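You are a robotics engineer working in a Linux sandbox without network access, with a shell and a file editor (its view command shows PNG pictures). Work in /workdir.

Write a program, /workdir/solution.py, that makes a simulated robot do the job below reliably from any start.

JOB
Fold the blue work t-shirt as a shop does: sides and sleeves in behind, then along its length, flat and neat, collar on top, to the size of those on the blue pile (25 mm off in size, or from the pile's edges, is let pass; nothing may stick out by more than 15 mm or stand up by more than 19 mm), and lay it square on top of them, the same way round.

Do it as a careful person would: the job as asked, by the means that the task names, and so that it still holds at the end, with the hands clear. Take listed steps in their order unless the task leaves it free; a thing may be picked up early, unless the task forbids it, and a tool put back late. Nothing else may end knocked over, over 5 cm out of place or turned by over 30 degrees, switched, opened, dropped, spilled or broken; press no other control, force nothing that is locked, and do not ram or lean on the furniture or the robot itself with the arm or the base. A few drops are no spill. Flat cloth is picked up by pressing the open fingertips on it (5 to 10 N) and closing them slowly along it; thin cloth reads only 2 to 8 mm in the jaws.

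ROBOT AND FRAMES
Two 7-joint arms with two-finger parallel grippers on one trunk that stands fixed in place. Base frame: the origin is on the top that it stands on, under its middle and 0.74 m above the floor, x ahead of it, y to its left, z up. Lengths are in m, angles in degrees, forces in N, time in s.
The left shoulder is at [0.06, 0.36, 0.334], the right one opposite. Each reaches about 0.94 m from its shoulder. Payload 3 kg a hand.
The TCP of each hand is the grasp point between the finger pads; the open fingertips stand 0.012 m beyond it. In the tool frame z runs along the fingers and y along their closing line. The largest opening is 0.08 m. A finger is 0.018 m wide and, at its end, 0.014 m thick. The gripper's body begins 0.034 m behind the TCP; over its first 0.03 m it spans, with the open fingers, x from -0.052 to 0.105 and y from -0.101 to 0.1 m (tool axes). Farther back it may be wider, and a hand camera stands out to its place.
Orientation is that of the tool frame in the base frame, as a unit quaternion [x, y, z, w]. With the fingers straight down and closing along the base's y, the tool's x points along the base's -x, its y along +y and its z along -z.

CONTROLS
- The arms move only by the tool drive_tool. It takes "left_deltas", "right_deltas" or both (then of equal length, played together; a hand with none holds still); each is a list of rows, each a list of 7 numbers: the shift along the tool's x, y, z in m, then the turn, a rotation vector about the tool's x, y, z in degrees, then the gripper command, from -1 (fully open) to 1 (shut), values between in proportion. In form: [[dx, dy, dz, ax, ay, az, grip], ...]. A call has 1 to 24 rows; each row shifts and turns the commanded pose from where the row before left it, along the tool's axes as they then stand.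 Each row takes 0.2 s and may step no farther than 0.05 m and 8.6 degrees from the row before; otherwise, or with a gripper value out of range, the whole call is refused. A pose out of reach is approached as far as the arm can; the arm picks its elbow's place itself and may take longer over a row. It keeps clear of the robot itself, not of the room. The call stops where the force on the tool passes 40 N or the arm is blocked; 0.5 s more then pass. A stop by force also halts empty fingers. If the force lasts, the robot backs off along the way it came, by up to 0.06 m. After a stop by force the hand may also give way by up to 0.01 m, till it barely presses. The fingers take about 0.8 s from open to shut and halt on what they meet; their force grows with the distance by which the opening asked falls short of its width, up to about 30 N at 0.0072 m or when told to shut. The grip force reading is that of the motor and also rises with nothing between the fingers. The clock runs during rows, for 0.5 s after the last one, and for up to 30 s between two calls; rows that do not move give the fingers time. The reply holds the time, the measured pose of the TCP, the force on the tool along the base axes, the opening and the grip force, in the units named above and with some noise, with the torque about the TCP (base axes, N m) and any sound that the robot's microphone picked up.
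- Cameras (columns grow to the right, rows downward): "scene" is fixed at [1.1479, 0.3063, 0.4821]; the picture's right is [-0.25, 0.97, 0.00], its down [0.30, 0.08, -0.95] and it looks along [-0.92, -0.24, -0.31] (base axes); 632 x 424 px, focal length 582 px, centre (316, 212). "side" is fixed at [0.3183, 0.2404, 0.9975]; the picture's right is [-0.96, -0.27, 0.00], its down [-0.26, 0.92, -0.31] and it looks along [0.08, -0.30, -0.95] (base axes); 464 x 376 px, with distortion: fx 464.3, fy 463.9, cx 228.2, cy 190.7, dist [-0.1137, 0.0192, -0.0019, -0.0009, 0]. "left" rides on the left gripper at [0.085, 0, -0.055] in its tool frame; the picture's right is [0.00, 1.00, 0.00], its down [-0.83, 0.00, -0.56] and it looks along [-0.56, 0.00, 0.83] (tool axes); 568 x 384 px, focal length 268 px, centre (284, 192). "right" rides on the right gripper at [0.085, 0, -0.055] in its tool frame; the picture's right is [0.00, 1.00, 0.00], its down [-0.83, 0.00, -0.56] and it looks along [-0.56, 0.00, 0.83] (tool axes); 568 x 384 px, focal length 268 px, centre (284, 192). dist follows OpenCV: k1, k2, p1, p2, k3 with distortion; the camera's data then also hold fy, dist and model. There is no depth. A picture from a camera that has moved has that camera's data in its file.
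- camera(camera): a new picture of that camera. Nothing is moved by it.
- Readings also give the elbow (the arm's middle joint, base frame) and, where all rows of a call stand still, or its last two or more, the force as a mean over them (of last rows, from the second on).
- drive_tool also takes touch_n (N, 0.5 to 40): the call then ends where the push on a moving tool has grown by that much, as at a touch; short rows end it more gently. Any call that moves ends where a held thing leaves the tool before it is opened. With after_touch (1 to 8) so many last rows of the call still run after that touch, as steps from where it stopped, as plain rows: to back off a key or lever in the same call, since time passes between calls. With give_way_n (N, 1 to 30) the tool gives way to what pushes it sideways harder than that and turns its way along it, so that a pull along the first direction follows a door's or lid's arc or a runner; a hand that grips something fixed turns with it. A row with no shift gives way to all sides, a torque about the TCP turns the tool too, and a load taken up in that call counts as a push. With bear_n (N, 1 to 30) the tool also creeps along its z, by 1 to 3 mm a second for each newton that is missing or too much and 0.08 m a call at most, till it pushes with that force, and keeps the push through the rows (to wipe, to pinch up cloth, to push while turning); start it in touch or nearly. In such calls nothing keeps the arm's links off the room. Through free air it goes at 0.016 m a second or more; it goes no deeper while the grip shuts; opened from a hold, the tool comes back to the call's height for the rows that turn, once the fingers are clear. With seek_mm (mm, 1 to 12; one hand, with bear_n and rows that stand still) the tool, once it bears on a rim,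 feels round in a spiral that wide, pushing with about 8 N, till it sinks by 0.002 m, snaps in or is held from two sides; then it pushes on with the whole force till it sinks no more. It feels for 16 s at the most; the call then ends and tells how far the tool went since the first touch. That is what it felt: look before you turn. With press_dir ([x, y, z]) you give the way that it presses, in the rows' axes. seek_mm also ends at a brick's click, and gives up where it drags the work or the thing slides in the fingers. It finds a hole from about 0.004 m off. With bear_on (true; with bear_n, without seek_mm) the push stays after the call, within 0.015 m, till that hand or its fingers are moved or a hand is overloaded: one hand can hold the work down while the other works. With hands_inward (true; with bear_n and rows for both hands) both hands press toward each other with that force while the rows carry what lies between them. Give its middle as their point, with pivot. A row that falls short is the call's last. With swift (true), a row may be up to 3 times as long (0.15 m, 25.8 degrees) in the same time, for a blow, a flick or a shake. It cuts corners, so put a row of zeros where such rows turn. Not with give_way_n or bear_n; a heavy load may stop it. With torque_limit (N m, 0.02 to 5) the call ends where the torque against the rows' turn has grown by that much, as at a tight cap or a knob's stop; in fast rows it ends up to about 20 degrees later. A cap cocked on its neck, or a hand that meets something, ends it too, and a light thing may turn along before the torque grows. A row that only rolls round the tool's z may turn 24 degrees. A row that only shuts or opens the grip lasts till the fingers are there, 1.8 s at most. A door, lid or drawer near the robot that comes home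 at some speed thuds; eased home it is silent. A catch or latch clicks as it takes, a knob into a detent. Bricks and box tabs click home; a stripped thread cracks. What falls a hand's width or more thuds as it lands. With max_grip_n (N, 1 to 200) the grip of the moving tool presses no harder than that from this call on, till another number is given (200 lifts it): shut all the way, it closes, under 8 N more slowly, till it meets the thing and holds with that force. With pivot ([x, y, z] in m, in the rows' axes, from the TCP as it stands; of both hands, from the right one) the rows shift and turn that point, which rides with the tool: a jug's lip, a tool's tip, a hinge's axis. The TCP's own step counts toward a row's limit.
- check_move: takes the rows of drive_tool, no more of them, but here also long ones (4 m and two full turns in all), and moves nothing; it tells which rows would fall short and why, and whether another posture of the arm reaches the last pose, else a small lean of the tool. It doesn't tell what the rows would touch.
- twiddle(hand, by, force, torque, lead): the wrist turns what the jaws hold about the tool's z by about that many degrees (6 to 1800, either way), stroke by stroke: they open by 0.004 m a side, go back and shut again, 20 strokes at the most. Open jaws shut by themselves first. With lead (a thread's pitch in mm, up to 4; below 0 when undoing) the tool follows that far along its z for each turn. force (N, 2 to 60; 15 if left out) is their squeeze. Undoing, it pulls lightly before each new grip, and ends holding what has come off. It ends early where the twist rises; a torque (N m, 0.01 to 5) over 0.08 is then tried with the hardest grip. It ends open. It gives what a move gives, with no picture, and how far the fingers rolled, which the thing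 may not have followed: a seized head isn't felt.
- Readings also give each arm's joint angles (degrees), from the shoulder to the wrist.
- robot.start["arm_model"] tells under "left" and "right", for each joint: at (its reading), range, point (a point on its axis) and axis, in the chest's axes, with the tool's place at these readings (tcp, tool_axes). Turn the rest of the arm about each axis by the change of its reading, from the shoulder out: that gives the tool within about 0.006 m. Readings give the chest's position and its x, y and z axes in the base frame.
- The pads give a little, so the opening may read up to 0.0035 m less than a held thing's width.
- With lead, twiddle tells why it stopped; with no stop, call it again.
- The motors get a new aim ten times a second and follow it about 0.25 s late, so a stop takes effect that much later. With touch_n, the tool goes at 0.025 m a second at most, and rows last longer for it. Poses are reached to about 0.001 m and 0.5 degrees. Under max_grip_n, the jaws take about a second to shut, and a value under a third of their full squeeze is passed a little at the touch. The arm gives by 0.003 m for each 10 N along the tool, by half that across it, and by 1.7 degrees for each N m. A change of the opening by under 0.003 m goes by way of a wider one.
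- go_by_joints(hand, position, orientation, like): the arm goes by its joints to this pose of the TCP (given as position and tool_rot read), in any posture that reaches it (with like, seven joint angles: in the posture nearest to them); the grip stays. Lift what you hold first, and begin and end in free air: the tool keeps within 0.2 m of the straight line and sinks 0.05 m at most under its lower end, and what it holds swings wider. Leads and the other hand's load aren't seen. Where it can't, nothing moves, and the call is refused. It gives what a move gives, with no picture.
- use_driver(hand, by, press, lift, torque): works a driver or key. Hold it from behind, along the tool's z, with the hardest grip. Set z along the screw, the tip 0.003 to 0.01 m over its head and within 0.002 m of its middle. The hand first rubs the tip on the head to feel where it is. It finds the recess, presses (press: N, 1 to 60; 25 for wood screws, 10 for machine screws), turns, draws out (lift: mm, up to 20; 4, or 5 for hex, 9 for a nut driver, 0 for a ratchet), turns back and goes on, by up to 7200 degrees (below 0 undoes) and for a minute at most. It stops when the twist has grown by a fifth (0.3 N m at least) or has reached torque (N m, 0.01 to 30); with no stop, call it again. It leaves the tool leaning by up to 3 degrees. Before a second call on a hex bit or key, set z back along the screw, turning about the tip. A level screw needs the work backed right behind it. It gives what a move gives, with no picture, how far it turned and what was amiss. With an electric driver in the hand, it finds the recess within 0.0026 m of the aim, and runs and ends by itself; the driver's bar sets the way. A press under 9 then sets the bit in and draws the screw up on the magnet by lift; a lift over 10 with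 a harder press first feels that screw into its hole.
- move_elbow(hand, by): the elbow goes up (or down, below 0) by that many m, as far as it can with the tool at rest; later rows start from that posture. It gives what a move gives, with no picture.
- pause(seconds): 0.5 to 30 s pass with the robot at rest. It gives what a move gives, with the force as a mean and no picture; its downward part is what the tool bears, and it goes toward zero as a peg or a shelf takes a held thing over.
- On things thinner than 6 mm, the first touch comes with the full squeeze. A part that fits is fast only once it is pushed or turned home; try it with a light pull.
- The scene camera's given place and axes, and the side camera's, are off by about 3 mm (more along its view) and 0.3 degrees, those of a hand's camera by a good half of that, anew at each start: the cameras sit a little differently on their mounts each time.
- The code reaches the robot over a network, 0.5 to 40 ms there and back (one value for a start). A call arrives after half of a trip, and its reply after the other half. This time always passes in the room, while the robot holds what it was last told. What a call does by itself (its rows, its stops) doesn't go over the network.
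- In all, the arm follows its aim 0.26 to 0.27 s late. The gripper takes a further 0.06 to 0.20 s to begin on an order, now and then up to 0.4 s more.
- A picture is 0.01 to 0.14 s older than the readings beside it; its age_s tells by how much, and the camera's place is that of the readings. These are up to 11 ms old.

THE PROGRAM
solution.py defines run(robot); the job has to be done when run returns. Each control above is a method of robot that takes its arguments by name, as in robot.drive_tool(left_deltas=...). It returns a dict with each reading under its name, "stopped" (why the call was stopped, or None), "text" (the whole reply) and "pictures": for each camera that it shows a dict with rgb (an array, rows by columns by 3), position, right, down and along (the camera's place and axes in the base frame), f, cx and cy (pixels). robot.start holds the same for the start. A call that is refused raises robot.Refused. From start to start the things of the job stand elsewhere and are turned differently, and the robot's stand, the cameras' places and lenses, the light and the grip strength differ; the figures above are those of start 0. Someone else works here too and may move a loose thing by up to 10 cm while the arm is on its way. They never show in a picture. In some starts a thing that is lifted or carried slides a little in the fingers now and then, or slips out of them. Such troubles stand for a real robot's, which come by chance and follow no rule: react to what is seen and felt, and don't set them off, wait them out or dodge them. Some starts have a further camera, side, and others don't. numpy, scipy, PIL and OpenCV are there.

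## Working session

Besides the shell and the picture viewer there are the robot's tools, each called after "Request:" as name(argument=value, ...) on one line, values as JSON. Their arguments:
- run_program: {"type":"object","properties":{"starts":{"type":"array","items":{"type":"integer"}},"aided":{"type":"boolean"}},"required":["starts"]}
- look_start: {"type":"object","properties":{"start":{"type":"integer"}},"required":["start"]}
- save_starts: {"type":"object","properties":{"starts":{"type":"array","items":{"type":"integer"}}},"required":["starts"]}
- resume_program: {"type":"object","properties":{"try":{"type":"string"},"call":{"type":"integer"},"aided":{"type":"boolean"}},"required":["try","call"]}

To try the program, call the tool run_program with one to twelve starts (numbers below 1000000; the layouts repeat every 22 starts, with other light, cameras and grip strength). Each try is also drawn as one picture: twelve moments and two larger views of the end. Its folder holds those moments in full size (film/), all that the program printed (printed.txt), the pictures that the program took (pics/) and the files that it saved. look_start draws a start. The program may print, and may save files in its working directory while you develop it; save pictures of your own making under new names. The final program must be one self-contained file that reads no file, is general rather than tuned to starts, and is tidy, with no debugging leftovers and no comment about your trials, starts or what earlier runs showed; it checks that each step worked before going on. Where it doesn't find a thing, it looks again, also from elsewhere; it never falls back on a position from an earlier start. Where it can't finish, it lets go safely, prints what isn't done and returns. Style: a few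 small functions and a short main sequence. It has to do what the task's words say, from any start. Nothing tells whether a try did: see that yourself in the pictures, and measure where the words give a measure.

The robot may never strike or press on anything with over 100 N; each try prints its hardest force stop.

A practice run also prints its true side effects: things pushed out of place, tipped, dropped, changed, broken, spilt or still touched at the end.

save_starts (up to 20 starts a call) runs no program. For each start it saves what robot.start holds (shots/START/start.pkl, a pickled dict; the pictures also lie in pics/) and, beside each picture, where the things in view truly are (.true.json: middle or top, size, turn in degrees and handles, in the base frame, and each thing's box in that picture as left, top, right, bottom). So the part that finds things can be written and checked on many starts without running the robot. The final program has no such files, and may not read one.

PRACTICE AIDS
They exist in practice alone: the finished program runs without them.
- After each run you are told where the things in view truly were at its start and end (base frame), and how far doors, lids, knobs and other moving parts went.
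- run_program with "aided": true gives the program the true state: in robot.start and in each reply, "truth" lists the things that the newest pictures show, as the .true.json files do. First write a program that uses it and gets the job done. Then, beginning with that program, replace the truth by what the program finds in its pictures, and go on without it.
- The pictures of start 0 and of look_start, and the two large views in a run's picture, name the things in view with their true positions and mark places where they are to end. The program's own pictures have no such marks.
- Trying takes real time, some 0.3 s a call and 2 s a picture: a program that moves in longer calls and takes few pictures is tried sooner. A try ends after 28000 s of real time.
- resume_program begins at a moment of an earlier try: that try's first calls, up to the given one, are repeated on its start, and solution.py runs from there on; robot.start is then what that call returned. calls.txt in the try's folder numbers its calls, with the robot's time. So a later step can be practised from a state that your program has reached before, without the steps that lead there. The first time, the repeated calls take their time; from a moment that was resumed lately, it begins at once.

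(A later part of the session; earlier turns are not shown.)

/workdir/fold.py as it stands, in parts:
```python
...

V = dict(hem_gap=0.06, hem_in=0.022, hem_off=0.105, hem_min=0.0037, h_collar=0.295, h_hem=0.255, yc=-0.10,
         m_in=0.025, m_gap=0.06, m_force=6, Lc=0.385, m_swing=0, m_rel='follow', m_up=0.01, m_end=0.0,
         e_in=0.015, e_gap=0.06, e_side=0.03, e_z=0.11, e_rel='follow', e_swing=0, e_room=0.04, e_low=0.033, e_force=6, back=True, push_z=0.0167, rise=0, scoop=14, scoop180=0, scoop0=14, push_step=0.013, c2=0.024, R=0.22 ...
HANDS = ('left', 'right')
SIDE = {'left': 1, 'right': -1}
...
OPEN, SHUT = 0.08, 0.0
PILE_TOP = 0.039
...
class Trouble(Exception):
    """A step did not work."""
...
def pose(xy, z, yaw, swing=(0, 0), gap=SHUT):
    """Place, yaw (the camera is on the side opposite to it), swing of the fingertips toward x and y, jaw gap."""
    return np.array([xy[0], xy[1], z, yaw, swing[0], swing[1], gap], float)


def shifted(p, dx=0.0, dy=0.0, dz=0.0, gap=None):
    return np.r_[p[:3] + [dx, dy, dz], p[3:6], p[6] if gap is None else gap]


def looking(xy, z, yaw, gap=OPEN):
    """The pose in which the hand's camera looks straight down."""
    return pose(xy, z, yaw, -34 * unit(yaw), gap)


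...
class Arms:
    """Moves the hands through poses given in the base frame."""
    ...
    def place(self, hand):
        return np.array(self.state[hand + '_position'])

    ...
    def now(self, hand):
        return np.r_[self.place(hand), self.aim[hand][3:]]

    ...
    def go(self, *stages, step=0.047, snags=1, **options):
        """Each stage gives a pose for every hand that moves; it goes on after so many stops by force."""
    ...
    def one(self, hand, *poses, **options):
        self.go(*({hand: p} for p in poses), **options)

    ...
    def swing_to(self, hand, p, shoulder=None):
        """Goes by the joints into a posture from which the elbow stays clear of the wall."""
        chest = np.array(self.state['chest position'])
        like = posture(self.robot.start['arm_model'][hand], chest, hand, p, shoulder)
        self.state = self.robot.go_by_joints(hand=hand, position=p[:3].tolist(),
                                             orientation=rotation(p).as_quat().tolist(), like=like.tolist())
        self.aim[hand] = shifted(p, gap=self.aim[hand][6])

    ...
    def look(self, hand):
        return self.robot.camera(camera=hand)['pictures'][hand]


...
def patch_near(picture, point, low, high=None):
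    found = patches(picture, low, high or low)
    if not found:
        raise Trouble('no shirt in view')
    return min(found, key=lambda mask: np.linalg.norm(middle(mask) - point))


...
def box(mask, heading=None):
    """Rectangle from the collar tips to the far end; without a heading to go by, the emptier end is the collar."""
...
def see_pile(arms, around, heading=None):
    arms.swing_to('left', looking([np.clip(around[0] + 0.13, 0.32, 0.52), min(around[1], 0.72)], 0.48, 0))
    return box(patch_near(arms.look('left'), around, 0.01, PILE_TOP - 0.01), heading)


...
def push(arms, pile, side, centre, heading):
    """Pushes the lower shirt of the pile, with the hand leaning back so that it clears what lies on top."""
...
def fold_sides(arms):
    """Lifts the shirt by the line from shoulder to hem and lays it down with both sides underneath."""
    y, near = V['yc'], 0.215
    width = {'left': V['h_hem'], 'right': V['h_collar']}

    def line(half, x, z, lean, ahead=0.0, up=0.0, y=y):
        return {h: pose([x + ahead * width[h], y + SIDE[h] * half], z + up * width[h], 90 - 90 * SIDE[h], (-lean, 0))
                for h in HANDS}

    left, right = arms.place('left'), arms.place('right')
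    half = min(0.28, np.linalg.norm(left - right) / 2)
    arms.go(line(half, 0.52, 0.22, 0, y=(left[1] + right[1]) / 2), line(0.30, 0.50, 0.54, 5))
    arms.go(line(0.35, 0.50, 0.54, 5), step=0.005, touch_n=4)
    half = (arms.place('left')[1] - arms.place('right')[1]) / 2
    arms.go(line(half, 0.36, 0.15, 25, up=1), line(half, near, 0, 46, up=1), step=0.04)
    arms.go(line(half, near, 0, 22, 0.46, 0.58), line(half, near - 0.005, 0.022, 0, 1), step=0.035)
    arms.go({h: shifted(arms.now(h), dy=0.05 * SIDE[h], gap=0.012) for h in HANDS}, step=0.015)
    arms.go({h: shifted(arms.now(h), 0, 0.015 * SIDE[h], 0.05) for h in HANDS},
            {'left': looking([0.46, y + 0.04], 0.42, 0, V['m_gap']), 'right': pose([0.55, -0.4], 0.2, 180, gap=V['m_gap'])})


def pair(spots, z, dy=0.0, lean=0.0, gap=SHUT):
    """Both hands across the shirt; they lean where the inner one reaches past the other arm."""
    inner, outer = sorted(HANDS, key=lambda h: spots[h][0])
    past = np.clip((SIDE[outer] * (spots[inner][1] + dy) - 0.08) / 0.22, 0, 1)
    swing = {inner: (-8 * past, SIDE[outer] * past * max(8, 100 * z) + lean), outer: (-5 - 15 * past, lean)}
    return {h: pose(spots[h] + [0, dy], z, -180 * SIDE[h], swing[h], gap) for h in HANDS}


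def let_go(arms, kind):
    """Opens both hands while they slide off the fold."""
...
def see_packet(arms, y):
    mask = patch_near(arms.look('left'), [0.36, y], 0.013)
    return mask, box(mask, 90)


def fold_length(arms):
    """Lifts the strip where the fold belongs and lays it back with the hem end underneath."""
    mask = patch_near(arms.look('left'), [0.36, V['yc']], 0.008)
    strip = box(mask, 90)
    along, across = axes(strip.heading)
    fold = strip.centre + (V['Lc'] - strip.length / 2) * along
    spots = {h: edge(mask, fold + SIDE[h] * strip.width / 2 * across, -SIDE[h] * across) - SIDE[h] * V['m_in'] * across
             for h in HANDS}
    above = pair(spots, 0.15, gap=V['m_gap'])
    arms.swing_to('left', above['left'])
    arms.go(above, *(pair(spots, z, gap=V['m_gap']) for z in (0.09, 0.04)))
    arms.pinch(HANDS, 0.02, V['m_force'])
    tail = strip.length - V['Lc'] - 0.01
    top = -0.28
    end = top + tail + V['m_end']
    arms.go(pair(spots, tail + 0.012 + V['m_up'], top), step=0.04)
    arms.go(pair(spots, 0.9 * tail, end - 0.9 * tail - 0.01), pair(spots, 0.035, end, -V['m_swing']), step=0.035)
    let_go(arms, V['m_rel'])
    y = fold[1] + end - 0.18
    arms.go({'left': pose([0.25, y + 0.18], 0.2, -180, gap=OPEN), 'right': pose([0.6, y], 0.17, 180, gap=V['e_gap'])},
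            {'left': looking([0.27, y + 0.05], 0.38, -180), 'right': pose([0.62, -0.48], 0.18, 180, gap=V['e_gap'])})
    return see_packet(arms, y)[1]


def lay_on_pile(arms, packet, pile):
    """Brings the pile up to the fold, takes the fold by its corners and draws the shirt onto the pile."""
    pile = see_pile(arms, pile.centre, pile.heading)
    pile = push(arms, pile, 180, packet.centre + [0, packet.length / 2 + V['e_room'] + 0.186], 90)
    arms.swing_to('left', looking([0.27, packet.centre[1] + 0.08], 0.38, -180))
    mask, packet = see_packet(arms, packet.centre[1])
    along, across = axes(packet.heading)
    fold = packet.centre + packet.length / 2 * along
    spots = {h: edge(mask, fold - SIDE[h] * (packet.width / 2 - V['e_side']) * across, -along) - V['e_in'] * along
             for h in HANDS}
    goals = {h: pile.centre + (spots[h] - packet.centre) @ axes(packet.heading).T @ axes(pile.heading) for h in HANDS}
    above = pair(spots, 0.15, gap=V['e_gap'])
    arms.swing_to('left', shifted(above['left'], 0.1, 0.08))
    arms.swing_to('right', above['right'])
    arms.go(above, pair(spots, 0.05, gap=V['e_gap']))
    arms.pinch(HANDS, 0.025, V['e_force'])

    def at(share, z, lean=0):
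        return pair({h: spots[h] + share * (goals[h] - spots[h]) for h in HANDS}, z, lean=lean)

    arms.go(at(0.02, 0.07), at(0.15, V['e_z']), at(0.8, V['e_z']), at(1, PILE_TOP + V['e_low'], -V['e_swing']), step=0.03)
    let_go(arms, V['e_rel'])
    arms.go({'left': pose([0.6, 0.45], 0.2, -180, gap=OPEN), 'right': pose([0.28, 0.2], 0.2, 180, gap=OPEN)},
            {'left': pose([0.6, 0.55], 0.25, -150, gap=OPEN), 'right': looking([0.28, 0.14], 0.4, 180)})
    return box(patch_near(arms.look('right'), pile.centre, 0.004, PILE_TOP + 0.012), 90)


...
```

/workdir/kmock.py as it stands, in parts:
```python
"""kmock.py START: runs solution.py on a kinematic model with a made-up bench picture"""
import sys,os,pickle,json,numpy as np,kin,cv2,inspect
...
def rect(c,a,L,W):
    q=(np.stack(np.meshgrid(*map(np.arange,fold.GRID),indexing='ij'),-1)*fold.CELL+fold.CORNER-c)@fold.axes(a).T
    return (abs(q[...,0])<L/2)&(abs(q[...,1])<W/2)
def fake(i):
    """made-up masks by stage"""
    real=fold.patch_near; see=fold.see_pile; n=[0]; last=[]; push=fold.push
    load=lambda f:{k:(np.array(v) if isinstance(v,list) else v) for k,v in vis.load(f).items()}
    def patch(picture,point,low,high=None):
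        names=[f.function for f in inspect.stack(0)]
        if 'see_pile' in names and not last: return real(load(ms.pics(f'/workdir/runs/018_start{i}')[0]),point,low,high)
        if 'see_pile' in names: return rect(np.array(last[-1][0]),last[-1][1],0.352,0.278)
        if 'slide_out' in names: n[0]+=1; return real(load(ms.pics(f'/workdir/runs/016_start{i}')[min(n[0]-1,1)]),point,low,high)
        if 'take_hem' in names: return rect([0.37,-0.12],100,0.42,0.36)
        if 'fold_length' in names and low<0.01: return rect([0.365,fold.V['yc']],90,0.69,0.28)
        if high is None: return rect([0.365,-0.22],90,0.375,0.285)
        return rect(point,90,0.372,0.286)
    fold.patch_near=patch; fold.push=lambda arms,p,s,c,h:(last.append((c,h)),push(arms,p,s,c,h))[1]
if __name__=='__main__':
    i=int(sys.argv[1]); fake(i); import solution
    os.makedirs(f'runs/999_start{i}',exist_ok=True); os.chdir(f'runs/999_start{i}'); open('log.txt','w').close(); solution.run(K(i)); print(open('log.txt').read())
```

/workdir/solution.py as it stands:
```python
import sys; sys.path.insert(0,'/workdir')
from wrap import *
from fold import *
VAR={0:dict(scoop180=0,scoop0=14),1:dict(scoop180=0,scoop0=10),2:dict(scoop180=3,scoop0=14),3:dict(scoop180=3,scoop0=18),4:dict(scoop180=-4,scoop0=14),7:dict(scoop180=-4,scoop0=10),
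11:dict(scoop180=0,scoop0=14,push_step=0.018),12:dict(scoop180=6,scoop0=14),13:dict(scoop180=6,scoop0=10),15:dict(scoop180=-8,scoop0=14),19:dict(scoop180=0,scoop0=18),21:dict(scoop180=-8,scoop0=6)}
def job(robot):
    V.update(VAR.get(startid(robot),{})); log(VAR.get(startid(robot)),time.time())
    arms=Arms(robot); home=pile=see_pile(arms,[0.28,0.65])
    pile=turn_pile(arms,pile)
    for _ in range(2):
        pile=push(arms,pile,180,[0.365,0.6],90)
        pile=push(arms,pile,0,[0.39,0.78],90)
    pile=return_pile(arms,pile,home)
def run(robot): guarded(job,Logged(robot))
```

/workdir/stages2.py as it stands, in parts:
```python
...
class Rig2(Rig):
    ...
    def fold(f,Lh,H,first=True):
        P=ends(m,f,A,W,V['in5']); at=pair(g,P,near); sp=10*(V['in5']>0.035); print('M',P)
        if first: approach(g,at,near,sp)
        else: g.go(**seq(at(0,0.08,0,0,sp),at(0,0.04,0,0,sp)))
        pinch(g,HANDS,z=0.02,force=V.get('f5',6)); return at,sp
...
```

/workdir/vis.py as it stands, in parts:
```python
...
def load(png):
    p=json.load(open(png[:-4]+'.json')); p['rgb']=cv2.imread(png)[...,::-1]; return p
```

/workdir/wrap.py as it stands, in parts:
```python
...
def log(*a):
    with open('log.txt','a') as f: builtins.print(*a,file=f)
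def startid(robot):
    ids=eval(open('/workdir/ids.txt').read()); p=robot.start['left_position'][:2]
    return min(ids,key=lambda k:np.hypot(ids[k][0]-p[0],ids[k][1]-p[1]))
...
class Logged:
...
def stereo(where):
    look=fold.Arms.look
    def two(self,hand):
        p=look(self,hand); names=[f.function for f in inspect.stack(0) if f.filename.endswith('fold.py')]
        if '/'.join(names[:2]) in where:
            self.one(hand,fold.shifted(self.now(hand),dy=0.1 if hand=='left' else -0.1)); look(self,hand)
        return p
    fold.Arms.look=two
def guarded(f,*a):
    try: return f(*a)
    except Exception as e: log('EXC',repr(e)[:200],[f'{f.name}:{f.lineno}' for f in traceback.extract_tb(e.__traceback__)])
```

```bash
cd /workdir; python3 - <<'E'
s=open('fold.py').read()
def rep(a,b):
    global s
    assert s.count(a)==1,(s.count(a),a)
    s=s.replace(a,b)
rep("""V = dict(hem_gap=0.06, hem_in=0.022, hem_off=0.105, hem_min=0.0037, h_collar=0.295, h_hem=0.255, yc=-0.10,
         m_in=0.025, m_gap=0.06, m_force=6, Lc=0.385,""","""V = dict(hem_gap=0.06, hem_in=0.035, hem_off=0.105, hem_min=0.0037, h_collar=0.275, h_hem=0.26, yc=-0.14, comb=0.065, s_rel='comb', T=3, m_first=0.04,
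         m_in=0.03, m_gap=0.06, m_force=6, Lc=0.37,""")
rep("""    return box(patch_near(arms.look('left'), around, 0.01, PILE_TOP - 0.01), heading)
""","""    return pile_in(arms.look('left'), around, heading)


def pile_in(picture, around, heading):
    pile = box(patch_near(picture, around, 0.01, PILE_TOP - 0.01), heading)
    if abs(pile.length - 0.36) > 0.06 or abs(pile.width - 0.285) > 0.05:
        raise Trouble('the pile is not seen by itself')
    return pile
""")
rep("""line(0.30, 0.50, 0.54, 5))
    arms.go(line(0.35, 0.50, 0.54, 5), step=0.005, touch_n=4)""","""line(0.28, 0.50, 0.54, 5))
    arms.go(line(0.35, 0.50, 0.54, 5), step=0.005, touch_n=V['T'])""")
rep("""    arms.go({h: shifted(arms.now(h), dy=0.05 * SIDE[h], gap=0.012) for h in HANDS}, step=0.015)
    arms.go({h: shifted(arms.now(h), 0, 0.015 * SIDE[h], 0.05) for h in HANDS},
            {'left': looking([0.46, y + 0.04], 0.42, 0, V['m_gap']), 'right': pose([0.55, -0.4], 0.2, 180, gap=V['m_gap'])})
""","""    if V['s_rel'] == 'comb':
        arms.go({h: shifted(arms.now(h), dy=SIDE[h] * far, gap=0.012) for h, far in (('left', V['comb']), ('right', 0.045))}, step=0.015)
    else:
        arms.go({h: shifted(arms.now(h), dy=SIDE[h] * 0.02, gap=0.04) for h in HANDS}, step=0.008)
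    arms.go({h: shifted(arms.now(h), 0, 0.02 * SIDE[h], 0.05, V['m_gap']) for h in HANDS},
            {'left': looking([0.46, y + 0.04], 0.42, 0, V['m_gap']), 'right': pose([0.55, -0.45], 0.2, 180, gap=V['m_gap'])})
""")
a=s.index("    tail = strip.length - V['Lc'] - 0.01"); b=s.index("def lay_on_pile")
s=s[:a]+"""    tail = strip.length - V['Lc'] - 0.01
    top = -0.33 - min(spot[1] for spot in spots.values())
    end = top + V['m_first'] + 0.9 * tail - 0.01
    arms.go(pair(spots, tail + 0.012 + V['m_up'], top), step=0.04)
    arms.go(pair(spots, 0.9 * tail, top + V['m_first']), pair(spots, 0.035, end, -V['m_swing']), step=0.035)
    let_go(arms, V['m_rel'])
    y = fold[1] + end - 0.18
    arms.go({'left': pose([0.27, y + 0.22], 0.2, -180, gap=OPEN), 'right': pose([0.6, y], 0.17, 180, gap=V['e_gap'])},
            {'left': pose([0.36, y + 0.24], 0.25, -150, gap=OPEN), 'right': pose([0.62, -0.5], 0.18, 180, gap=V['e_gap'])})
    arms.swing_to('left', looking([0.46, y + 0.05], 0.42, 0))
    return see_packet(arms, y)[1]


"""+s[b:]
rep("""    arms.swing_to('left', looking([0.27, packet.centre[1] + 0.08], 0.38, -180))
""","""    arms.one('left', looking([0.46, packet.centre[1] + 0.12], 0.42, 0))
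""")
open('fold.py','w').write(s)

s=open('kmock.py').read()
a=s.index("def fake(i)"); b=s.index("if __name__")
s=s[:a]+'''def fake(i):
    """made-up masks by stage"""
    last=[]; push=fold.push; n=[0]
    T=json.load(open(sorted(__import__('glob').glob(f'/workdir/shots/{i}/pics/*.true.json'))[0]))
    def patch(picture,point,low,high=None):
        names=[f.function for f in inspect.stack(0)]
        if 'see_pile' in names and not last: return rect(np.array([0.28,0.63]),3,0.352,0.278)
        if 'see_pile' in names: return rect(np.array(last[-1][0]),last[-1][1],0.352,0.278)
        if 'slide_out' in names: return rect([0.33,0.03],-34,0.3,0.42)
        if 'take_hem' in names: return rect([0.37,-0.12],100,0.42,0.36)
        if 'fold_length' in names and low<0.01: return rect([0.365,fold.V['yc']+0.01],90,0.68,0.28)
        if high is None: return rect([0.365,-0.21],90,0.375,0.285)
        return rect(point,90,0.372,0.286)
    def collar(mask): n[0]+=1; return (np.array([0.128,0.191]) if n[0]==1 else np.array([0.23,0.119])),-34.,0.002
    edge=fold.edge
    def edge2(mask,point,direction,reach=0.06): return point if 'spread' in [f.function for f in inspect.stack(0)] else edge(mask,point,direction,reach)
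    fold.find_collar=collar; fold.edge=edge2
    fold.patch_near=patch; fold.push=lambda arms,p,s,c,h:(last.append((c,h)),push(arms,p,s,c,h))[1]
'''+s[b:]
s=s.replace("    T=json.load(open(sorted(__import__('glob').glob(f'/workdir/shots/{i}/pics/*.true.json'))[0]))\n","")
open('kmock.py','w').write(s)
E
cat > exp19.py <<'E'
import sys; sys.path.insert(0,'/workdir')
from wrap import *
import fold
from fold import V
E1,E2,E3,E4=(dict(e_gap=g,e_in=i) for g,i in ((0.06,0.015),(0.05,0.008),(0.08,0.025),(0.06,0.002)))
VAR={0:dict(**E1),
1:dict(**E2,s_rel='follow',m_rel='comb',e_rel='comb',m_first=0.02),
2:dict(**E3,hem_gap=0.08,hem_in=0.04,e_rel='comb',e_z=0.16,m_first=0.06),
3:dict(**E4,h_collar=0.265,h_hem=0.255,m_rel='comb',e_z=0.085),
4:dict(**E2,s_rel='follow',m_swing=15,e_swing=10,m_up=0.0,m_first=0.06),
6:dict(**E1,h_collar=0.285,m_rel='comb',e_rel='comb',e_low=0.025,yc=-0.10),
7:dict(**E4,hem_gap=0.08,hem_in=0.04,h_hem=0.27,e_rel='comb',e_side=0.04,m_up=0.0),
8:dict(**E3,T=2,m_rel='comb',m_gap=0.08,e_side=0.04,m_first=0.06),
9:dict(**E2,hem_in=0.028,m_up=0.03,e_rel='open',e_z=0.16,s_rel='follow'),
10:dict(**E4,h_collar=0.265,m_swing=15,m_rel='comb',e_rel='comb',e_swing=10,e_z=0.085,m_in=0.024),
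11:dict(**E1,T=2,m_gap=0.08,m_rel='open',e_side=0.02,e_force=9,yc=-0.10),
16:dict(**E2,hem_off=0.12,m_force=9,e_rel='comb',e_side=0.02,e_low=0.025,m_in=0.024)}
stereo(['fold_length/run','see_packet/fold_length','lay_on_pile/run'])
def job(robot):
    V.update({**VAR.get(startid(robot),{})}); log(VAR.get(startid(robot)))
    fold.run(robot)
    if V['back']:
        arms=fold.Arms(robot); arms.state=robot.last; p=arms.place('left'); arms.aim['left']=fold.looking(p,p[2],0)
        arms.one('left',fold.looking(p[:2]+[0,0.04],0.42,0)); arms.look('left'); arms.one('left',fold.looking(p[:2]-[0,0.06],0.42,0)); arms.look('left')
def run(robot): guarded(job,Logged(robot,film=('fold_sides','fold_length','lay_on_pile','let_go')))
E
cp exp19.py solution.py; time python3 kmock.py 0 | grep -v "pic " | cut -c1-220 | sed -n 18,200p
```

```text
[15 0s 32.5] see_pile:281 J l[0.505,0.72,0.48] F w80.0 q[-31,26,0,61,-20,122,-38]
    box [0.375 0.743] 89.806 0.351 0.275
[17 0s 35.0] slide_out:366 J l[0.5,0.42,0.25] F w80.0 q[-8,-11,0,144,0,47,-38]
[18 0s 37.5] slide_out:367 J r[0.42,0.05,0.45] F w79.9 q[40,14,0,82,22,109,42]
[20 0s 40.6] slide_out:383  l[0.368,0.162,0.032] F w5.0 q[12,17,13,158,-34,7,69] r[0.154,-0.056,0.032] F w5.0 q[63,13,1,166,-31,1,59]
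    ! ?? {'limr': '0.017 q4 row9'} 
[21 0s 42.3] slide_out:385  l[0.368,0.162,0.01] F w5.0 q[18,22,6,156,-39,3,74]
[22 0s 44.0] slide_out:385  r[0.154,-0.056,0.01] F w5.0 q[71,19,-7,164,-33,-4,62]
[23 0s 46.3] slide_out:386  l[0.476,0.089,0.01] F w5.0 q[12,32,17,134,-30,18,66] r[0.262,-0.129,0.01] F w5.0 q[49,19,-11,165,-43,-5,46]
[24 0s 49.0] slide_out:387  l[0.55,0.34,0.16] F w50.0 q[-23,7,25,139,-5,34,17] r[0.4,0.05,0.36] F w50.0 q[12,14,33,99,16,94,43]
    ! ?? {'limr': '0.010 q4 row1'} 
[26 0s 51.5] spread:396 J l[0.391,0.218,0.13] F w50.0 q[55,-8,-35,163,-11,24,-93]
[27 0s 54.4] spread:397  l[0.351,0.218,0.035] F w50.0 q[45,14,-9,164,41,3,-128] r[0.192,-0.018,0.035] F w50.0 q[38,18,21,157,-44,9,45]
[28 0s 55.5] spread:399  l[0.351,0.218,0.016] F w50.0 q[36,18,1,162,47,0,-134] r[0.192,-0.018,0.016] F w50.0 q[43,22,14,155,-50,7,51]
[29 0s 56.8] spread:399  l[0.351,0.218,0.016] F w5.0 q[36,18,1,162,47,0,-134] r[0.192,-0.018,0.016] F w5.0 q[43,22,14,155,-50,7,51]
[30 0s 61.9] spread:407  l[0.18,0.025,0.69] F w5.0 q[45,-24,16,87,7,116,73] r[0.46,0.075,0.69] F w5.0 q[22,0,14,76,35,85,-151]
[31 0s 62.8] spread:409  l[0.18,0.025,0.69] F w5.0 q[45,-24,16,87,7,116,73] r[0.46,0.075,0.69] F w5.0 q[22,0,14,76,35,85,-151]
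[32 1s 65.7] spread:410  l[0.233,-0.28,0.34] F w5.0 q[47,10,28,115,-4,32,87] r[0.514,-0.231,0.34] F w5.0 q[8,-13,6,132,7,61,-180]
[33 1s 66.4] spread:411  l[0.233,-0.28,0.34] F w50.0 q[47,10,28,115,-4,32,87]
[34 1s 69.5] spread:412  l[0.47,0.12,0.4] F w60.0 q[24,5,0,101,14,105,24] r[0.53,-0.36,0.22] F w5.0 q[1,-4,-1,141,0,42,-180]
[36 1s 72.0] take_hem:423  l[0.443,0.07,0.035] F w60.0 q[35,24,2,139,-3,16,49]
[37 1s 73.1] take_hem:425  l[0.443,0.07,0.016] F w60.0 q[35,28,2,138,-3,14,50]
[38 1s 74.4] take_hem:425  l[0.443,0.07,0.016] F w5.0 q[35,28,2,138,-3,14,50]
[39 1s 77.7] fold_sides:444  l[0.5,0.14,0.54] F w5.0 q[23,-8,2,96,2,96,26] r[0.5,-0.42,0.54] F w5.0 q[-2,-16,-4,104,-2,97,-186]
[41 1s 81.4] fold_sides:445  l[0.5,0.21,0.54] F w5.0 q[21,-12,-2,101,1,96,19] r[0.5,-0.49,0.54] F w5.0 q[-5,-14,-9,102,-3,96,-194]
[43 1s 84.3] fold_sides:447  l[0.215,0.21,0.26] F w5.0 q[26,-27,1,158,19,92,19] r[0.215,-0.49,0.275] F w5.0 q[-11,-31,-12,158,-19,97,-193]
[45 1s 87.4] fold_sides:448  l[0.47,0.21,0.022] F w5.0 q[23,23,-2,147,4,10,17] r[0.485,-0.49,0.022] F w5.0 q[-10,24,-5,145,11,11,-205]
[47 1s 89.1] fold_sides:450  l[0.47,0.275,0.022] F w12.0 q[14,22,-1,150,3,8,9] r[0.485,-0.535,0.022] F w12.0 q[-16,25,-5,142,9,13,-209]
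    ! ?? {'limr': '0.001 q7 row5'} 
[49 1s 92.4] fold_sides:453  l[0.46,-0.1,0.42] F w60.0 q[32,29,13,66,18,110,47] r[0.55,-0.45,0.2] F w60.0 q[-6,3,-5,137,0,40,-191]
    ! ?? {'limr': '0.001 q7 row0'} 
[52 1s 93.7] fold_length:485  l[0.46,-0.0,0.42] F w60.0 q[26,15,10,86,17,107,37]
    box [ 0.365 -0.131] 90.0 0.678 0.278
[55 1s 96.2] fold_length:492 J l[0.256,-0.1,0.15] F w60.0 q[67,9,0,138,2,32,-115]
[56 1s 99.1] fold_length:493  l[0.256,-0.1,0.04] F w60.0 q[67,25,0,136,3,18,-116] r[0.474,-0.1,0.04] F w60.0 q[18,26,12,134,-5,26,-146]
[58 1s 100.2] fold_length:494  l[0.256,-0.1,0.02] F w60.0 q[67,29,0,135,3,16,-116] r[0.474,-0.1,0.02] F w60.0 q[19,29,11,133,-6,24,-146]
[60 1s 101.5] fold_length:494  l[0.256,-0.1,0.02] F w5.0 q[67,29,0,135,3,16,-116] r[0.474,-0.1,0.02] F w5.0 q[19,29,11,133,-6,24,-146]
[62 1s 104.4] fold_length:498  l[0.256,-0.33,0.32] F w5.0 q[57,20,18,105,23,30,-125] r[0.474,-0.33,0.32] F w5.0 q[-3,-10,6,129,2,81,-178]
[64 1s 107.7] fold_length:499  l[0.256,-0.032,0.035] F w5.0 q[63,21,0,147,0,12,-116] r[0.474,-0.032,0.035] F w5.0 q[22,31,14,127,-9,28,-137]
[66 1s 109.0] let_go:468  l[0.256,-0.014,0.035] F w36.0 q[62,19,0,150,0,10,-117] r[0.474,-0.014,0.035] F w36.0 q[24,32,14,125,-9,29,-135]
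[68 1s 110.5] let_go:469  l[0.256,-0.002,0.095] F w36.0 q[61,7,0,154,0,19,-118] r[0.474,-0.002,0.095] F w36.0 q[23,25,17,125,-7,36,-136]
[70 1s 113.8] fold_length:502  l[0.36,0.028,0.25] F w80.0 q[52,-11,-4,144,-1,47,-101] r[0.62,-0.5,0.18] F w60.0 q[-15,16,1,121,-1,43,-194]
[72 1s 116.3] fold_length:504 J l[0.46,-0.162,0.42] F w80.0 q[44,44,0,41,26,118,52]
[74 1s 117.6] see_packet:479  l[0.46,-0.062,0.42] F w80.0 q[41,22,-4,75,23,110,40]
    box [ 0.365 -0.21 ] 90.0 0.372 0.282
[76 1s 120.1] see_pile:281 J l[0.505,0.72,0.48] F w80.0 q[-31,26,0,61,-20,122,-38]
    box [0.375 0.743] 89.806 0.351 0.275
    GOAL 180 [0.365 0.202] 90
[78 1s 122.6] push:326 J l[0.379,0.968,0.15] F w80.0 q[-62,36,0,94,0,50,27]
[79 1s 124.3] push:327  l[0.379,0.968,0.017] F w80.0 q[-62,50,0,91,0,38,27]
[80 1s 129.6] push:328  l[0.373,0.667,0.017] F w80.0 q[-45,24,0,146,0,10,46]
[81 1s 134.9] push:328  l[0.368,0.427,0.017] F w80.0 q[-12,17,2,167,8,-4,71]
[82 1s 136.4] push:329  l[0.377,0.429,0.15] F w80.0 q[-3,-17,-11,169,-7,28,82]
    ! ?? {'liml': '0.019 q4 row2'} 
[83 1s 138.9] see_pile:281 J l[0.495,0.202,0.48] F w80.0 q[15,5,0,89,10,119,17]
    box [0.364 0.202] 89.903 0.348 0.277
[85 1s 141.0] lay_on_pile:512  l[0.46,-0.09,0.42] F w80.0 q[32,27,11,69,19,109,46]
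    box [ 0.365 -0.21 ] 90.0 0.372 0.282
[88 1s 143.5] lay_on_pile:520 J l[0.576,0.042,0.15] F w80.0 q[31,25,0,111,3,48,-151]
[89 1s 146.0] lay_on_pile:521 J r[0.254,-0.038,0.15] F w60.0 q[59,-8,0,161,0,28,-121]
[90 1s 147.9] lay_on_pile:522  l[0.476,-0.039,0.05] F w60.0 q[40,33,3,118,3,33,-140] r[0.254,-0.038,0.05] F w60.0 q[59,13,0,159,0,8,-121]
[92 1s 149.2] lay_on_pile:523  l[0.476,-0.039,0.025] F w60.0 q[40,36,3,117,3,31,-140] r[0.254,-0.038,0.025] F w60.0 q[59,18,0,158,0,4,-121]
[94 1s 150.5] lay_on_pile:523  l[0.476,-0.039,0.025] F w5.0 q[40,36,3,117,3,31,-140] r[0.254,-0.038,0.025] F w5.0 q[59,18,0,158,0,4,-121]
[96 1s 154.6] lay_on_pile:528  l[0.475,0.373,0.072] F w5.0 q[10,17,-11,139,4,44,-185] r[0.253,0.374,0.072] F w5.0 q[69,54,7,76,7,45,-112]
[98 1s 155.9] let_go:468  l[0.475,0.391,0.072] F w36.0 q[9,17,-12,139,3,44,-186] r[0.253,0.392,0.072] F w36.0 q[70,58,6,69,6,48,-111]
[100 1s 157.4] let_go:469  l[0.475,0.403,0.132] F w36.0 q[9,9,-14,139,0,53,-186] r[0.253,0.404,0.132] F w36.0 q[70,55,6,65,6,55,-110]
[102 1s 160.1] lay_on_pile:530  l[0.6,0.55,0.25] F w80.0 q[2,10,-22,119,5,52,-173] r[0.28,0.14,0.4] F w80.0 q[76,-7,-1,122,-38,62,-87]
[105 1s 161.4] lay_on_pile:532  r[0.28,0.04,0.4] F w80.0 q[75,-24,-3,139,-39,60,-89]
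    box [0.364 0.201] 90.0 0.37 0.284
[108 1s 163.9] run:545 J r[0.5,-0.4,0.3] F w80.0 q[-5,-16,0,141,0,55,-185]
    GOAL 0 [0.39  0.733] 90
[109 1s 166.4] push:326 J l[0.354,-0.034,0.15] F w80.0 q[55,12,0,130,-10,49,-27]
[110 1s 168.1] push:327  l[0.354,-0.034,0.017] F w80.0 q[56,30,-1,128,-13,34,-23]
[111 1s 173.4] push:328  l[0.368,0.27,0.017] F w80.0 q[45,18,-27,161,-37,8,-35]
[112 1s 178.5] push:328  l[0.38,0.498,0.017] F w80.0 q[18,26,-43,159,-53,-5,-58]
[113 1s 180.0] push:329  l[0.38,0.498,0.15] F w80.0 q[15,-16,-41,165,-50,31,-71]
[114 1s 182.5] see_pile:281 J l[0.52,0.72,0.48] F w80.0 q[-31,30,0,54,-20,125,-38]
    box [0.39  0.733] 90.0 0.35 0.276
    GOAL 90 [0.178 0.8  ] 55
[116 1s 185.0] push:326 J l[0.572,0.668,0.15] F w80.0 q[-29,28,0,106,-8,59,-24]
[117 1s 186.7] push:327  l[0.572,0.668,0.017] F w80.0 q[-29,42,-1,104,-9,46,-23]
[118 1s 190.0] push:328  l[0.403,0.642,0.017] F w80.0 q[-33,26,-5,139,-22,25,-35]
[119 1s 193.3] push:328  l[0.29,0.642,0.017] F w80.0 q[-32,20,-20,155,-45,10,-41]
[120 1s 194.8] push:329  l[0.29,0.642,0.15] F w80.0 q[-35,-9,-13,160,-30,34,-58]
[121 1s 197.3] see_pile:281 J l[0.32,0.72,0.48] F w80.0 q[-43,-6,0,104,-23,107,-45]
    box [0.178 0.8  ] 55.005 0.351 0.277
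    GOAL -90 [0.28 0.63] 7.0
[123 2s 199.8] push:326 J l[0.085,0.985,0.15] F w80.0 q[-90,30,0,103,14,56,46]
[124 2s 201.5] push:327  l[0.085,0.985,0.017] F w80.0 q[-91,45,1,100,15,44,43]
[125 2s 205.0] push:328  l[0.255,0.907,0.017] F w80.0 q[-79,40,7,110,9,40,40]
[126 2s 208.5] push:328  l[0.355,0.823,0.017] F w80.0 q[-71,37,12,116,2,38,34]
[127 2s 210.0] push:329  l[0.355,0.823,0.15] F w80.0 q[-73,21,14,118,5,53,34]
[128 2s 212.5] see_pile:281 J l[0.41,0.63,0.48] F w80.0 q[-29,-2,0,98,-17,113,-32]
    box [0.28 0.63] 7.019 0.351 0.277
[130 2s 213.8]   l[0.41,0.67,0.42] F w80.0 q[-31,1,-2,103,-18,104,-33]
[132 2s 215.1]   l[0.41,0.57,0.42] F w80.0 q[-26,-7,3,112,-13,106,-24]

real	0m2.087s
user	0m2.049s
sys	0m0.121s
```

```bash
cd /workdir; sed -i 's/abs(pile.length - 0.36) > 0.06 or abs(pile.width - 0.285) > 0.05/abs(pile.length - 0.37) > 0.1 or abs(pile.width - 0.29) > 0.1/' fold.py
```

```text
(no output)
```

Request:
run_program(starts=[0,1,2,3,4,6,7,8,9,10,11,16], aided=true)

```text
start 0: the program ran to its end; ended at 267 s after 145 calls; force stops 0; side effects: none; picture: runs/026_start0/film.png
truly, at the start (base frame, m): blue work t-shirt middle [0.313, 0.057, 0.016], its own corners (two of the hem, then the upper outer ends) [[0.307, -0.207, 0.002], [0.347, 0.244, 0.002], [0.387, 0.236, 0.029], [0.187, -0.102, 0.001]], the middle of its top edge [0.14, 0.18, 0.002], 45% lying open; folded work t-shirt middle [0.305, 0.6, 0.029], turned 96.0 degrees; folded work t-shirt middle [0.291, 0.588, 0.009], turned 94.0 degrees
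truly, at the end (base frame, m): blue work t-shirt middle [0.297, 0.626, 0.05], its own corners (two of the hem, then the upper outer ends) [[0.207, 0.485, 0.043], [0.151, 0.71, 0.048], [0.18, 0.587, 0.048], [0.234, 0.605, 0.05]], the middle of its top edge [0.124, 0.585, 0.035], 31% lying open; folded work t-shirt middle [0.308, 0.63, 0.029], turned 99.0 degrees; folded work t-shirt middle [0.272, 0.618, 0.009], turned 100.0 degrees

start 1: the program ran to its end; ended at 132 s after 72 calls; force stops 0; side effects: crew pile was pushed out of place; picture: runs/026_start1/film.png
truly, at the start (base frame, m): blue work t-shirt middle [0.343, 0.13, 0.016], its own corners (two of the hem, then the upper outer ends) [[0.287, -0.128, 0.002], [0.412, 0.307, 0.002], [0.45, 0.292, 0.029], [0.19, -0.001, 0.001]], the middle of its top edge [0.197, 0.284, 0.002], 45% lying open; folded work t-shirt middle [0.267, 0.69, 0.029], turned 104.0 degrees; folded work t-shirt middle [0.255, 0.679, 0.009], turned 101.0 degrees
truly, at the end (base frame, m): blue work t-shirt middle [0.364, -0.193, 0.015], its own corners (two of the hem, then the upper outer ends) [[0.481, -0.287, 0.004], [0.23, -0.315, 0.004], [0.381, -0.272, 0.004], [0.386, -0.275, 0.005]], the middle of its top edge [0.372, -0.381, 0.002], 32% lying open

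start 2: the program ran to its end; ended at 275 s after 147 calls; force stops 0; side effects: none; picture: runs/026_start2/film.png
truly, at the start (base frame, m): blue work t-shirt middle [0.349, 0.15, 0.016], its own corners (two of the hem, then the upper outer ends) [[0.364, -0.114, 0.002], [0.367, 0.339, 0.002], [0.408, 0.335, 0.029], [0.237, -0.018, 0.001]], the middle of its top edge [0.166, 0.258, 0.002], 45% lying open; folded work t-shirt middle [0.201, 0.612, 0.029], turned 91.0 degrees; folded work t-shirt middle [0.184, 0.607, 0.009], turned 88.0 degrees
truly, at the end (base frame, m): blue work t-shirt middle [0.231, 0.642, 0.049], its own corners (two of the hem, then the upper outer ends) [[0.122, 0.462, 0.007], [0.108, 0.757, 0.053], [0.126, 0.652, 0.044], [0.153, 0.628, 0.048]], the middle of its top edge [0.047, 0.623, 0.041], 32% lying open; folded work t-shirt middle [0.183, 0.641, 0.029], turned 96.0 degrees; folded work t-shirt middle [0.178, 0.633, 0.009], turned 95.0 degrees

start 3: the program ran to its end; ended at 263 s after 145 calls; force stops 0; side effects: none; picture: runs/026_start3/film.png
truly, at the start (base frame, m): blue work t-shirt middle [0.351, 0.114, 0.016], its own corners (two of the hem, then the upper outer ends) [[0.356, -0.15, 0.002], [0.377, 0.302, 0.002], [0.417, 0.297, 0.029], [0.232, -0.05, 0.001]], the middle of its top edge [0.173, 0.229, 0.002], 45% lying open; folded work t-shirt middle [0.234, 0.637, 0.029], turned 100.0 degrees; folded work t-shirt middle [0.22, 0.622, 0.009], turned 98.0 degrees
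truly, at the end (base frame, m): blue work t-shirt middle [0.224, 0.665, 0.05], its own corners (two of the hem, then the upper outer ends) [[0.196, 0.5, 0.018], [0.064, 0.776, 0.045], [0.145, 0.628, 0.055], [0.131, 0.649, 0.059]], the middle of its top edge [0.045, 0.637, 0.041], 32% lying open; folded work t-shirt middle [0.218, 0.677, 0.029], turned 103.0 degrees; folded work t-shirt middle [0.201, 0.669, 0.009], turned 103.0 degrees

start 4: the program ran to its end; ended at 159 s after 88 calls; force stops 0; side effects: crew pile was pushed out of place; picture: runs/026_start4/film.png
truly, at the start (base frame, m): blue work t-shirt middle [0.348, 0.133, 0.016], its own corners (two of the hem, then the upper outer ends) [[0.319, -0.129, 0.002], [0.399, 0.317, 0.002], [0.438, 0.306, 0.029], [0.209, -0.014, 0.001]], the middle of its top edge [0.187, 0.271, 0.002], 45% lying open; folded work t-shirt middle [0.314, 0.7, 0.029], turned 82.0 degrees; folded work t-shirt middle [0.298, 0.701, 0.009], turned 79.0 degrees
truly, at the end (base frame, m): blue work t-shirt middle [0.373, -0.163, 0.016], its own corners (two of the hem, then the upper outer ends) [[0.548, -0.229, 0.002], [0.285, -0.205, 0.001], [0.377, -0.261, 0.001], [0.434, -0.237, 0.01]], the middle of its top edge [0.368, -0.351, 0.002], 32% lying open

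start 6: the program ran to its end; ended at 133 s after 72 calls; force stops 0; side effects: crew pile was pushed out of place; picture: runs/026_start6/film.png
truly, at the start (base frame, m): blue work t-shirt middle [0.4, 0.058, 0.016], its own corners (two of the hem, then the upper outer ends) [[0.431, -0.204, 0.002], [0.407, 0.248, 0.002], [0.447, 0.246, 0.029], [0.298, -0.117, 0.001]], the middle of its top edge [0.211, 0.155, 0.002], 45% lying open; folded work t-shirt middle [0.306, 0.607, 0.029], turned 96.0 degrees; folded work t-shirt middle [0.292, 0.595, 0.009], turned 93.0 degrees
truly, at the end (base frame, m): blue work t-shirt middle [0.388, -0.189, 0.017], its own corners (two of the hem, then the upper outer ends) [[0.496, -0.207, 0.001], [0.277, -0.219, 0.001], [0.439, -0.24, 0.001], [0.366, -0.276, 0.005]], the middle of its top edge [0.419, -0.368, 0.002], 29% lying open

start 7: the program ran to its end; ended at 133 s after 72 calls; force stops 0; side effects: crew pile was pushed out of place; picture: runs/026_start7/film.png
truly, at the start (base frame, m): blue work t-shirt middle [0.356, 0.062, 0.016], its own corners (two of the hem, then the upper outer ends) [[0.352, -0.202, 0.002], [0.388, 0.249, 0.002], [0.428, 0.242, 0.029], [0.231, -0.097, 0.001]], the middle of its top edge [0.182, 0.184, 0.002], 45% lying open; folded work t-shirt middle [0.258, 0.623, 0.029], turned 105.0 degrees; folded work t-shirt middle [0.246, 0.613, 0.009], turned 102.0 degrees
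truly, at the end (base frame, m): blue work t-shirt middle [0.385, -0.182, 0.017], its own corners (two of the hem, then the upper outer ends) [[0.482, -0.197, 0.001], [0.263, -0.267, 0.011], [0.42, -0.239, 0.007], [0.366, -0.264, 0.009]], the middle of its top edge [0.405, -0.366, 0.002], 30% lying open

start 8: the program ran to its end; ended at 273 s after 146 calls; force stops 0; side effects: none; picture: runs/026_start8/film.png
truly, at the start (base frame, m): blue work t-shirt middle [0.357, 0.101, 0.016], its own corners (two of the hem, then the upper outer ends) [[0.377, -0.162, 0.002], [0.372, 0.29, 0.002], [0.412, 0.287, 0.029], [0.248, -0.069, 0.001]], the middle of its top edge [0.172, 0.206, 0.002], 45% lying open; folded work t-shirt middle [0.289, 0.683, 0.029], turned 87.0 degrees; folded work t-shirt middle [0.273, 0.684, 0.009], turned 84.0 degrees
truly, at the end (base frame, m): blue work t-shirt middle [0.315, 0.711, 0.05], its own corners (two of the hem, then the upper outer ends) [[0.221, 0.576, 0.046], [0.177, 0.808, 0.044], [0.212, 0.701, 0.048], [0.236, 0.729, 0.049]], the middle of its top edge [0.132, 0.713, 0.041], 31% lying open; folded work t-shirt middle [0.27, 0.713, 0.029], turned 91.0 degrees; folded work t-shirt middle [0.262, 0.712, 0.009], turned 89.0 degrees

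start 9: the program ran to its end; ended at 132 s after 74 calls; force stops 0; side effects: crew pile was pushed out of place; picture: runs/026_start9/film.png
truly, at the start (base frame, m): blue work t-shirt middle [0.353, 0.101, 0.016], its own corners (two of the hem, then the upper outer ends) [[0.381, -0.161, 0.002], [0.362, 0.291, 0.002], [0.403, 0.289, 0.029], [0.248, -0.072, 0.001]], the middle of its top edge [0.165, 0.201, 0.002], 45% lying open; folded work t-shirt middle [0.235, 0.641, 0.029], turned 94.0 degrees; folded work t-shirt middle [0.22, 0.632, 0.009], turned 92.0 degrees
truly, at the end (base frame, m): blue work t-shirt middle [0.353, -0.195, 0.015], its own corners (two of the hem, then the upper outer ends) [[0.479, -0.292, 0.002], [0.277, -0.284, 0.003], [0.363, -0.305, 0.005], [0.358, -0.263, 0.022]], the middle of its top edge [0.361, -0.375, 0.002], 30% lying open

start 10: the program ran to its end; ended at 161 s after 87 calls; force stops 0; side effects: crew pile was pushed out of place; picture: runs/026_start10/film.png
truly, at the start (base frame, m): blue work t-shirt middle [0.36, 0.021, 0.016], its own corners (two of the hem, then the upper outer ends) [[0.341, -0.243, 0.002], [0.402, 0.206, 0.002], [0.442, 0.196, 0.029], [0.227, -0.132, 0.001]], the middle of its top edge [0.192, 0.151, 0.002], 45% lying open; folded work t-shirt middle [0.257, 0.619, 0.029], turned 89.0 degrees; folded work t-shirt middle [0.24, 0.617, 0.009], turned 87.0 degrees
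truly, at the end (base frame, m): blue work t-shirt middle [0.376, -0.175, 0.015], its own corners (two of the hem, then the upper outer ends) [[0.503, -0.249, 0.004], [0.219, -0.27, 0.002], [0.4, -0.258, 0.003], [0.371, -0.272, 0.007]], the middle of its top edge [0.383, -0.355, 0.002], 32% lying open

start 11: the program ran to its end; ended at 131 s after 72 calls; force stops 0; side effects: crew pile was pushed out of place; picture: runs/026_start11/film.png
truly, at the start (base frame, m): blue work t-shirt middle [0.338, 0.137, 0.016], its own corners (two of the hem, then the upper outer ends) [[0.342, -0.127, 0.002], [0.364, 0.325, 0.002], [0.405, 0.319, 0.029], [0.219, -0.027, 0.001]], the middle of its top edge [0.16, 0.253, 0.002], 45% lying open; folded work t-shirt middle [0.202, 0.625, 0.029], turned 92.0 degrees; folded work t-shirt middle [0.185, 0.619, 0.009], turned 89.0 degrees
truly, at the end (base frame, m): blue work t-shirt middle [0.38, -0.176, 0.018], its own corners (two of the hem, then the upper outer ends) [[0.457, -0.233, 0.004], [0.27, -0.257, 0.002], [0.394, -0.257, 0.013], [0.361, -0.277, 0.006]], the middle of its top edge [0.394, -0.356, 0.002], 30% lying open

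start 16: the program ran to its end; ended at 162 s after 87 calls; force stops 0; side effects: crew pile was pushed out of place; picture: runs/026_start16/film.png
truly, at the start (base frame, m): blue work t-shirt middle [0.346, 0.065, 0.016], its own corners (two of the hem, then the upper outer ends) [[0.407, -0.192, 0.002], [0.331, 0.254, 0.002], [0.372, 0.257, 0.029], [0.265, -0.12, 0.001]], the middle of its top edge [0.147, 0.14, 0.002], 45% lying open; folded work t-shirt middle [0.317, 0.622, 0.029], turned 81.0 degrees; folded work t-shirt middle [0.301, 0.622, 0.009], turned 78.0 degrees
truly, at the end (base frame, m): blue work t-shirt middle [0.371, -0.179, 0.018], its own corners (two of the hem, then the upper outer ends) [[0.524, -0.257, 0.002], [0.279, -0.237, 0.001], [0.353, -0.266, 0.001], [0.392, -0.249, 0.013]], the middle of its top edge [0.398, -0.362, 0.002], 31% lying open
```

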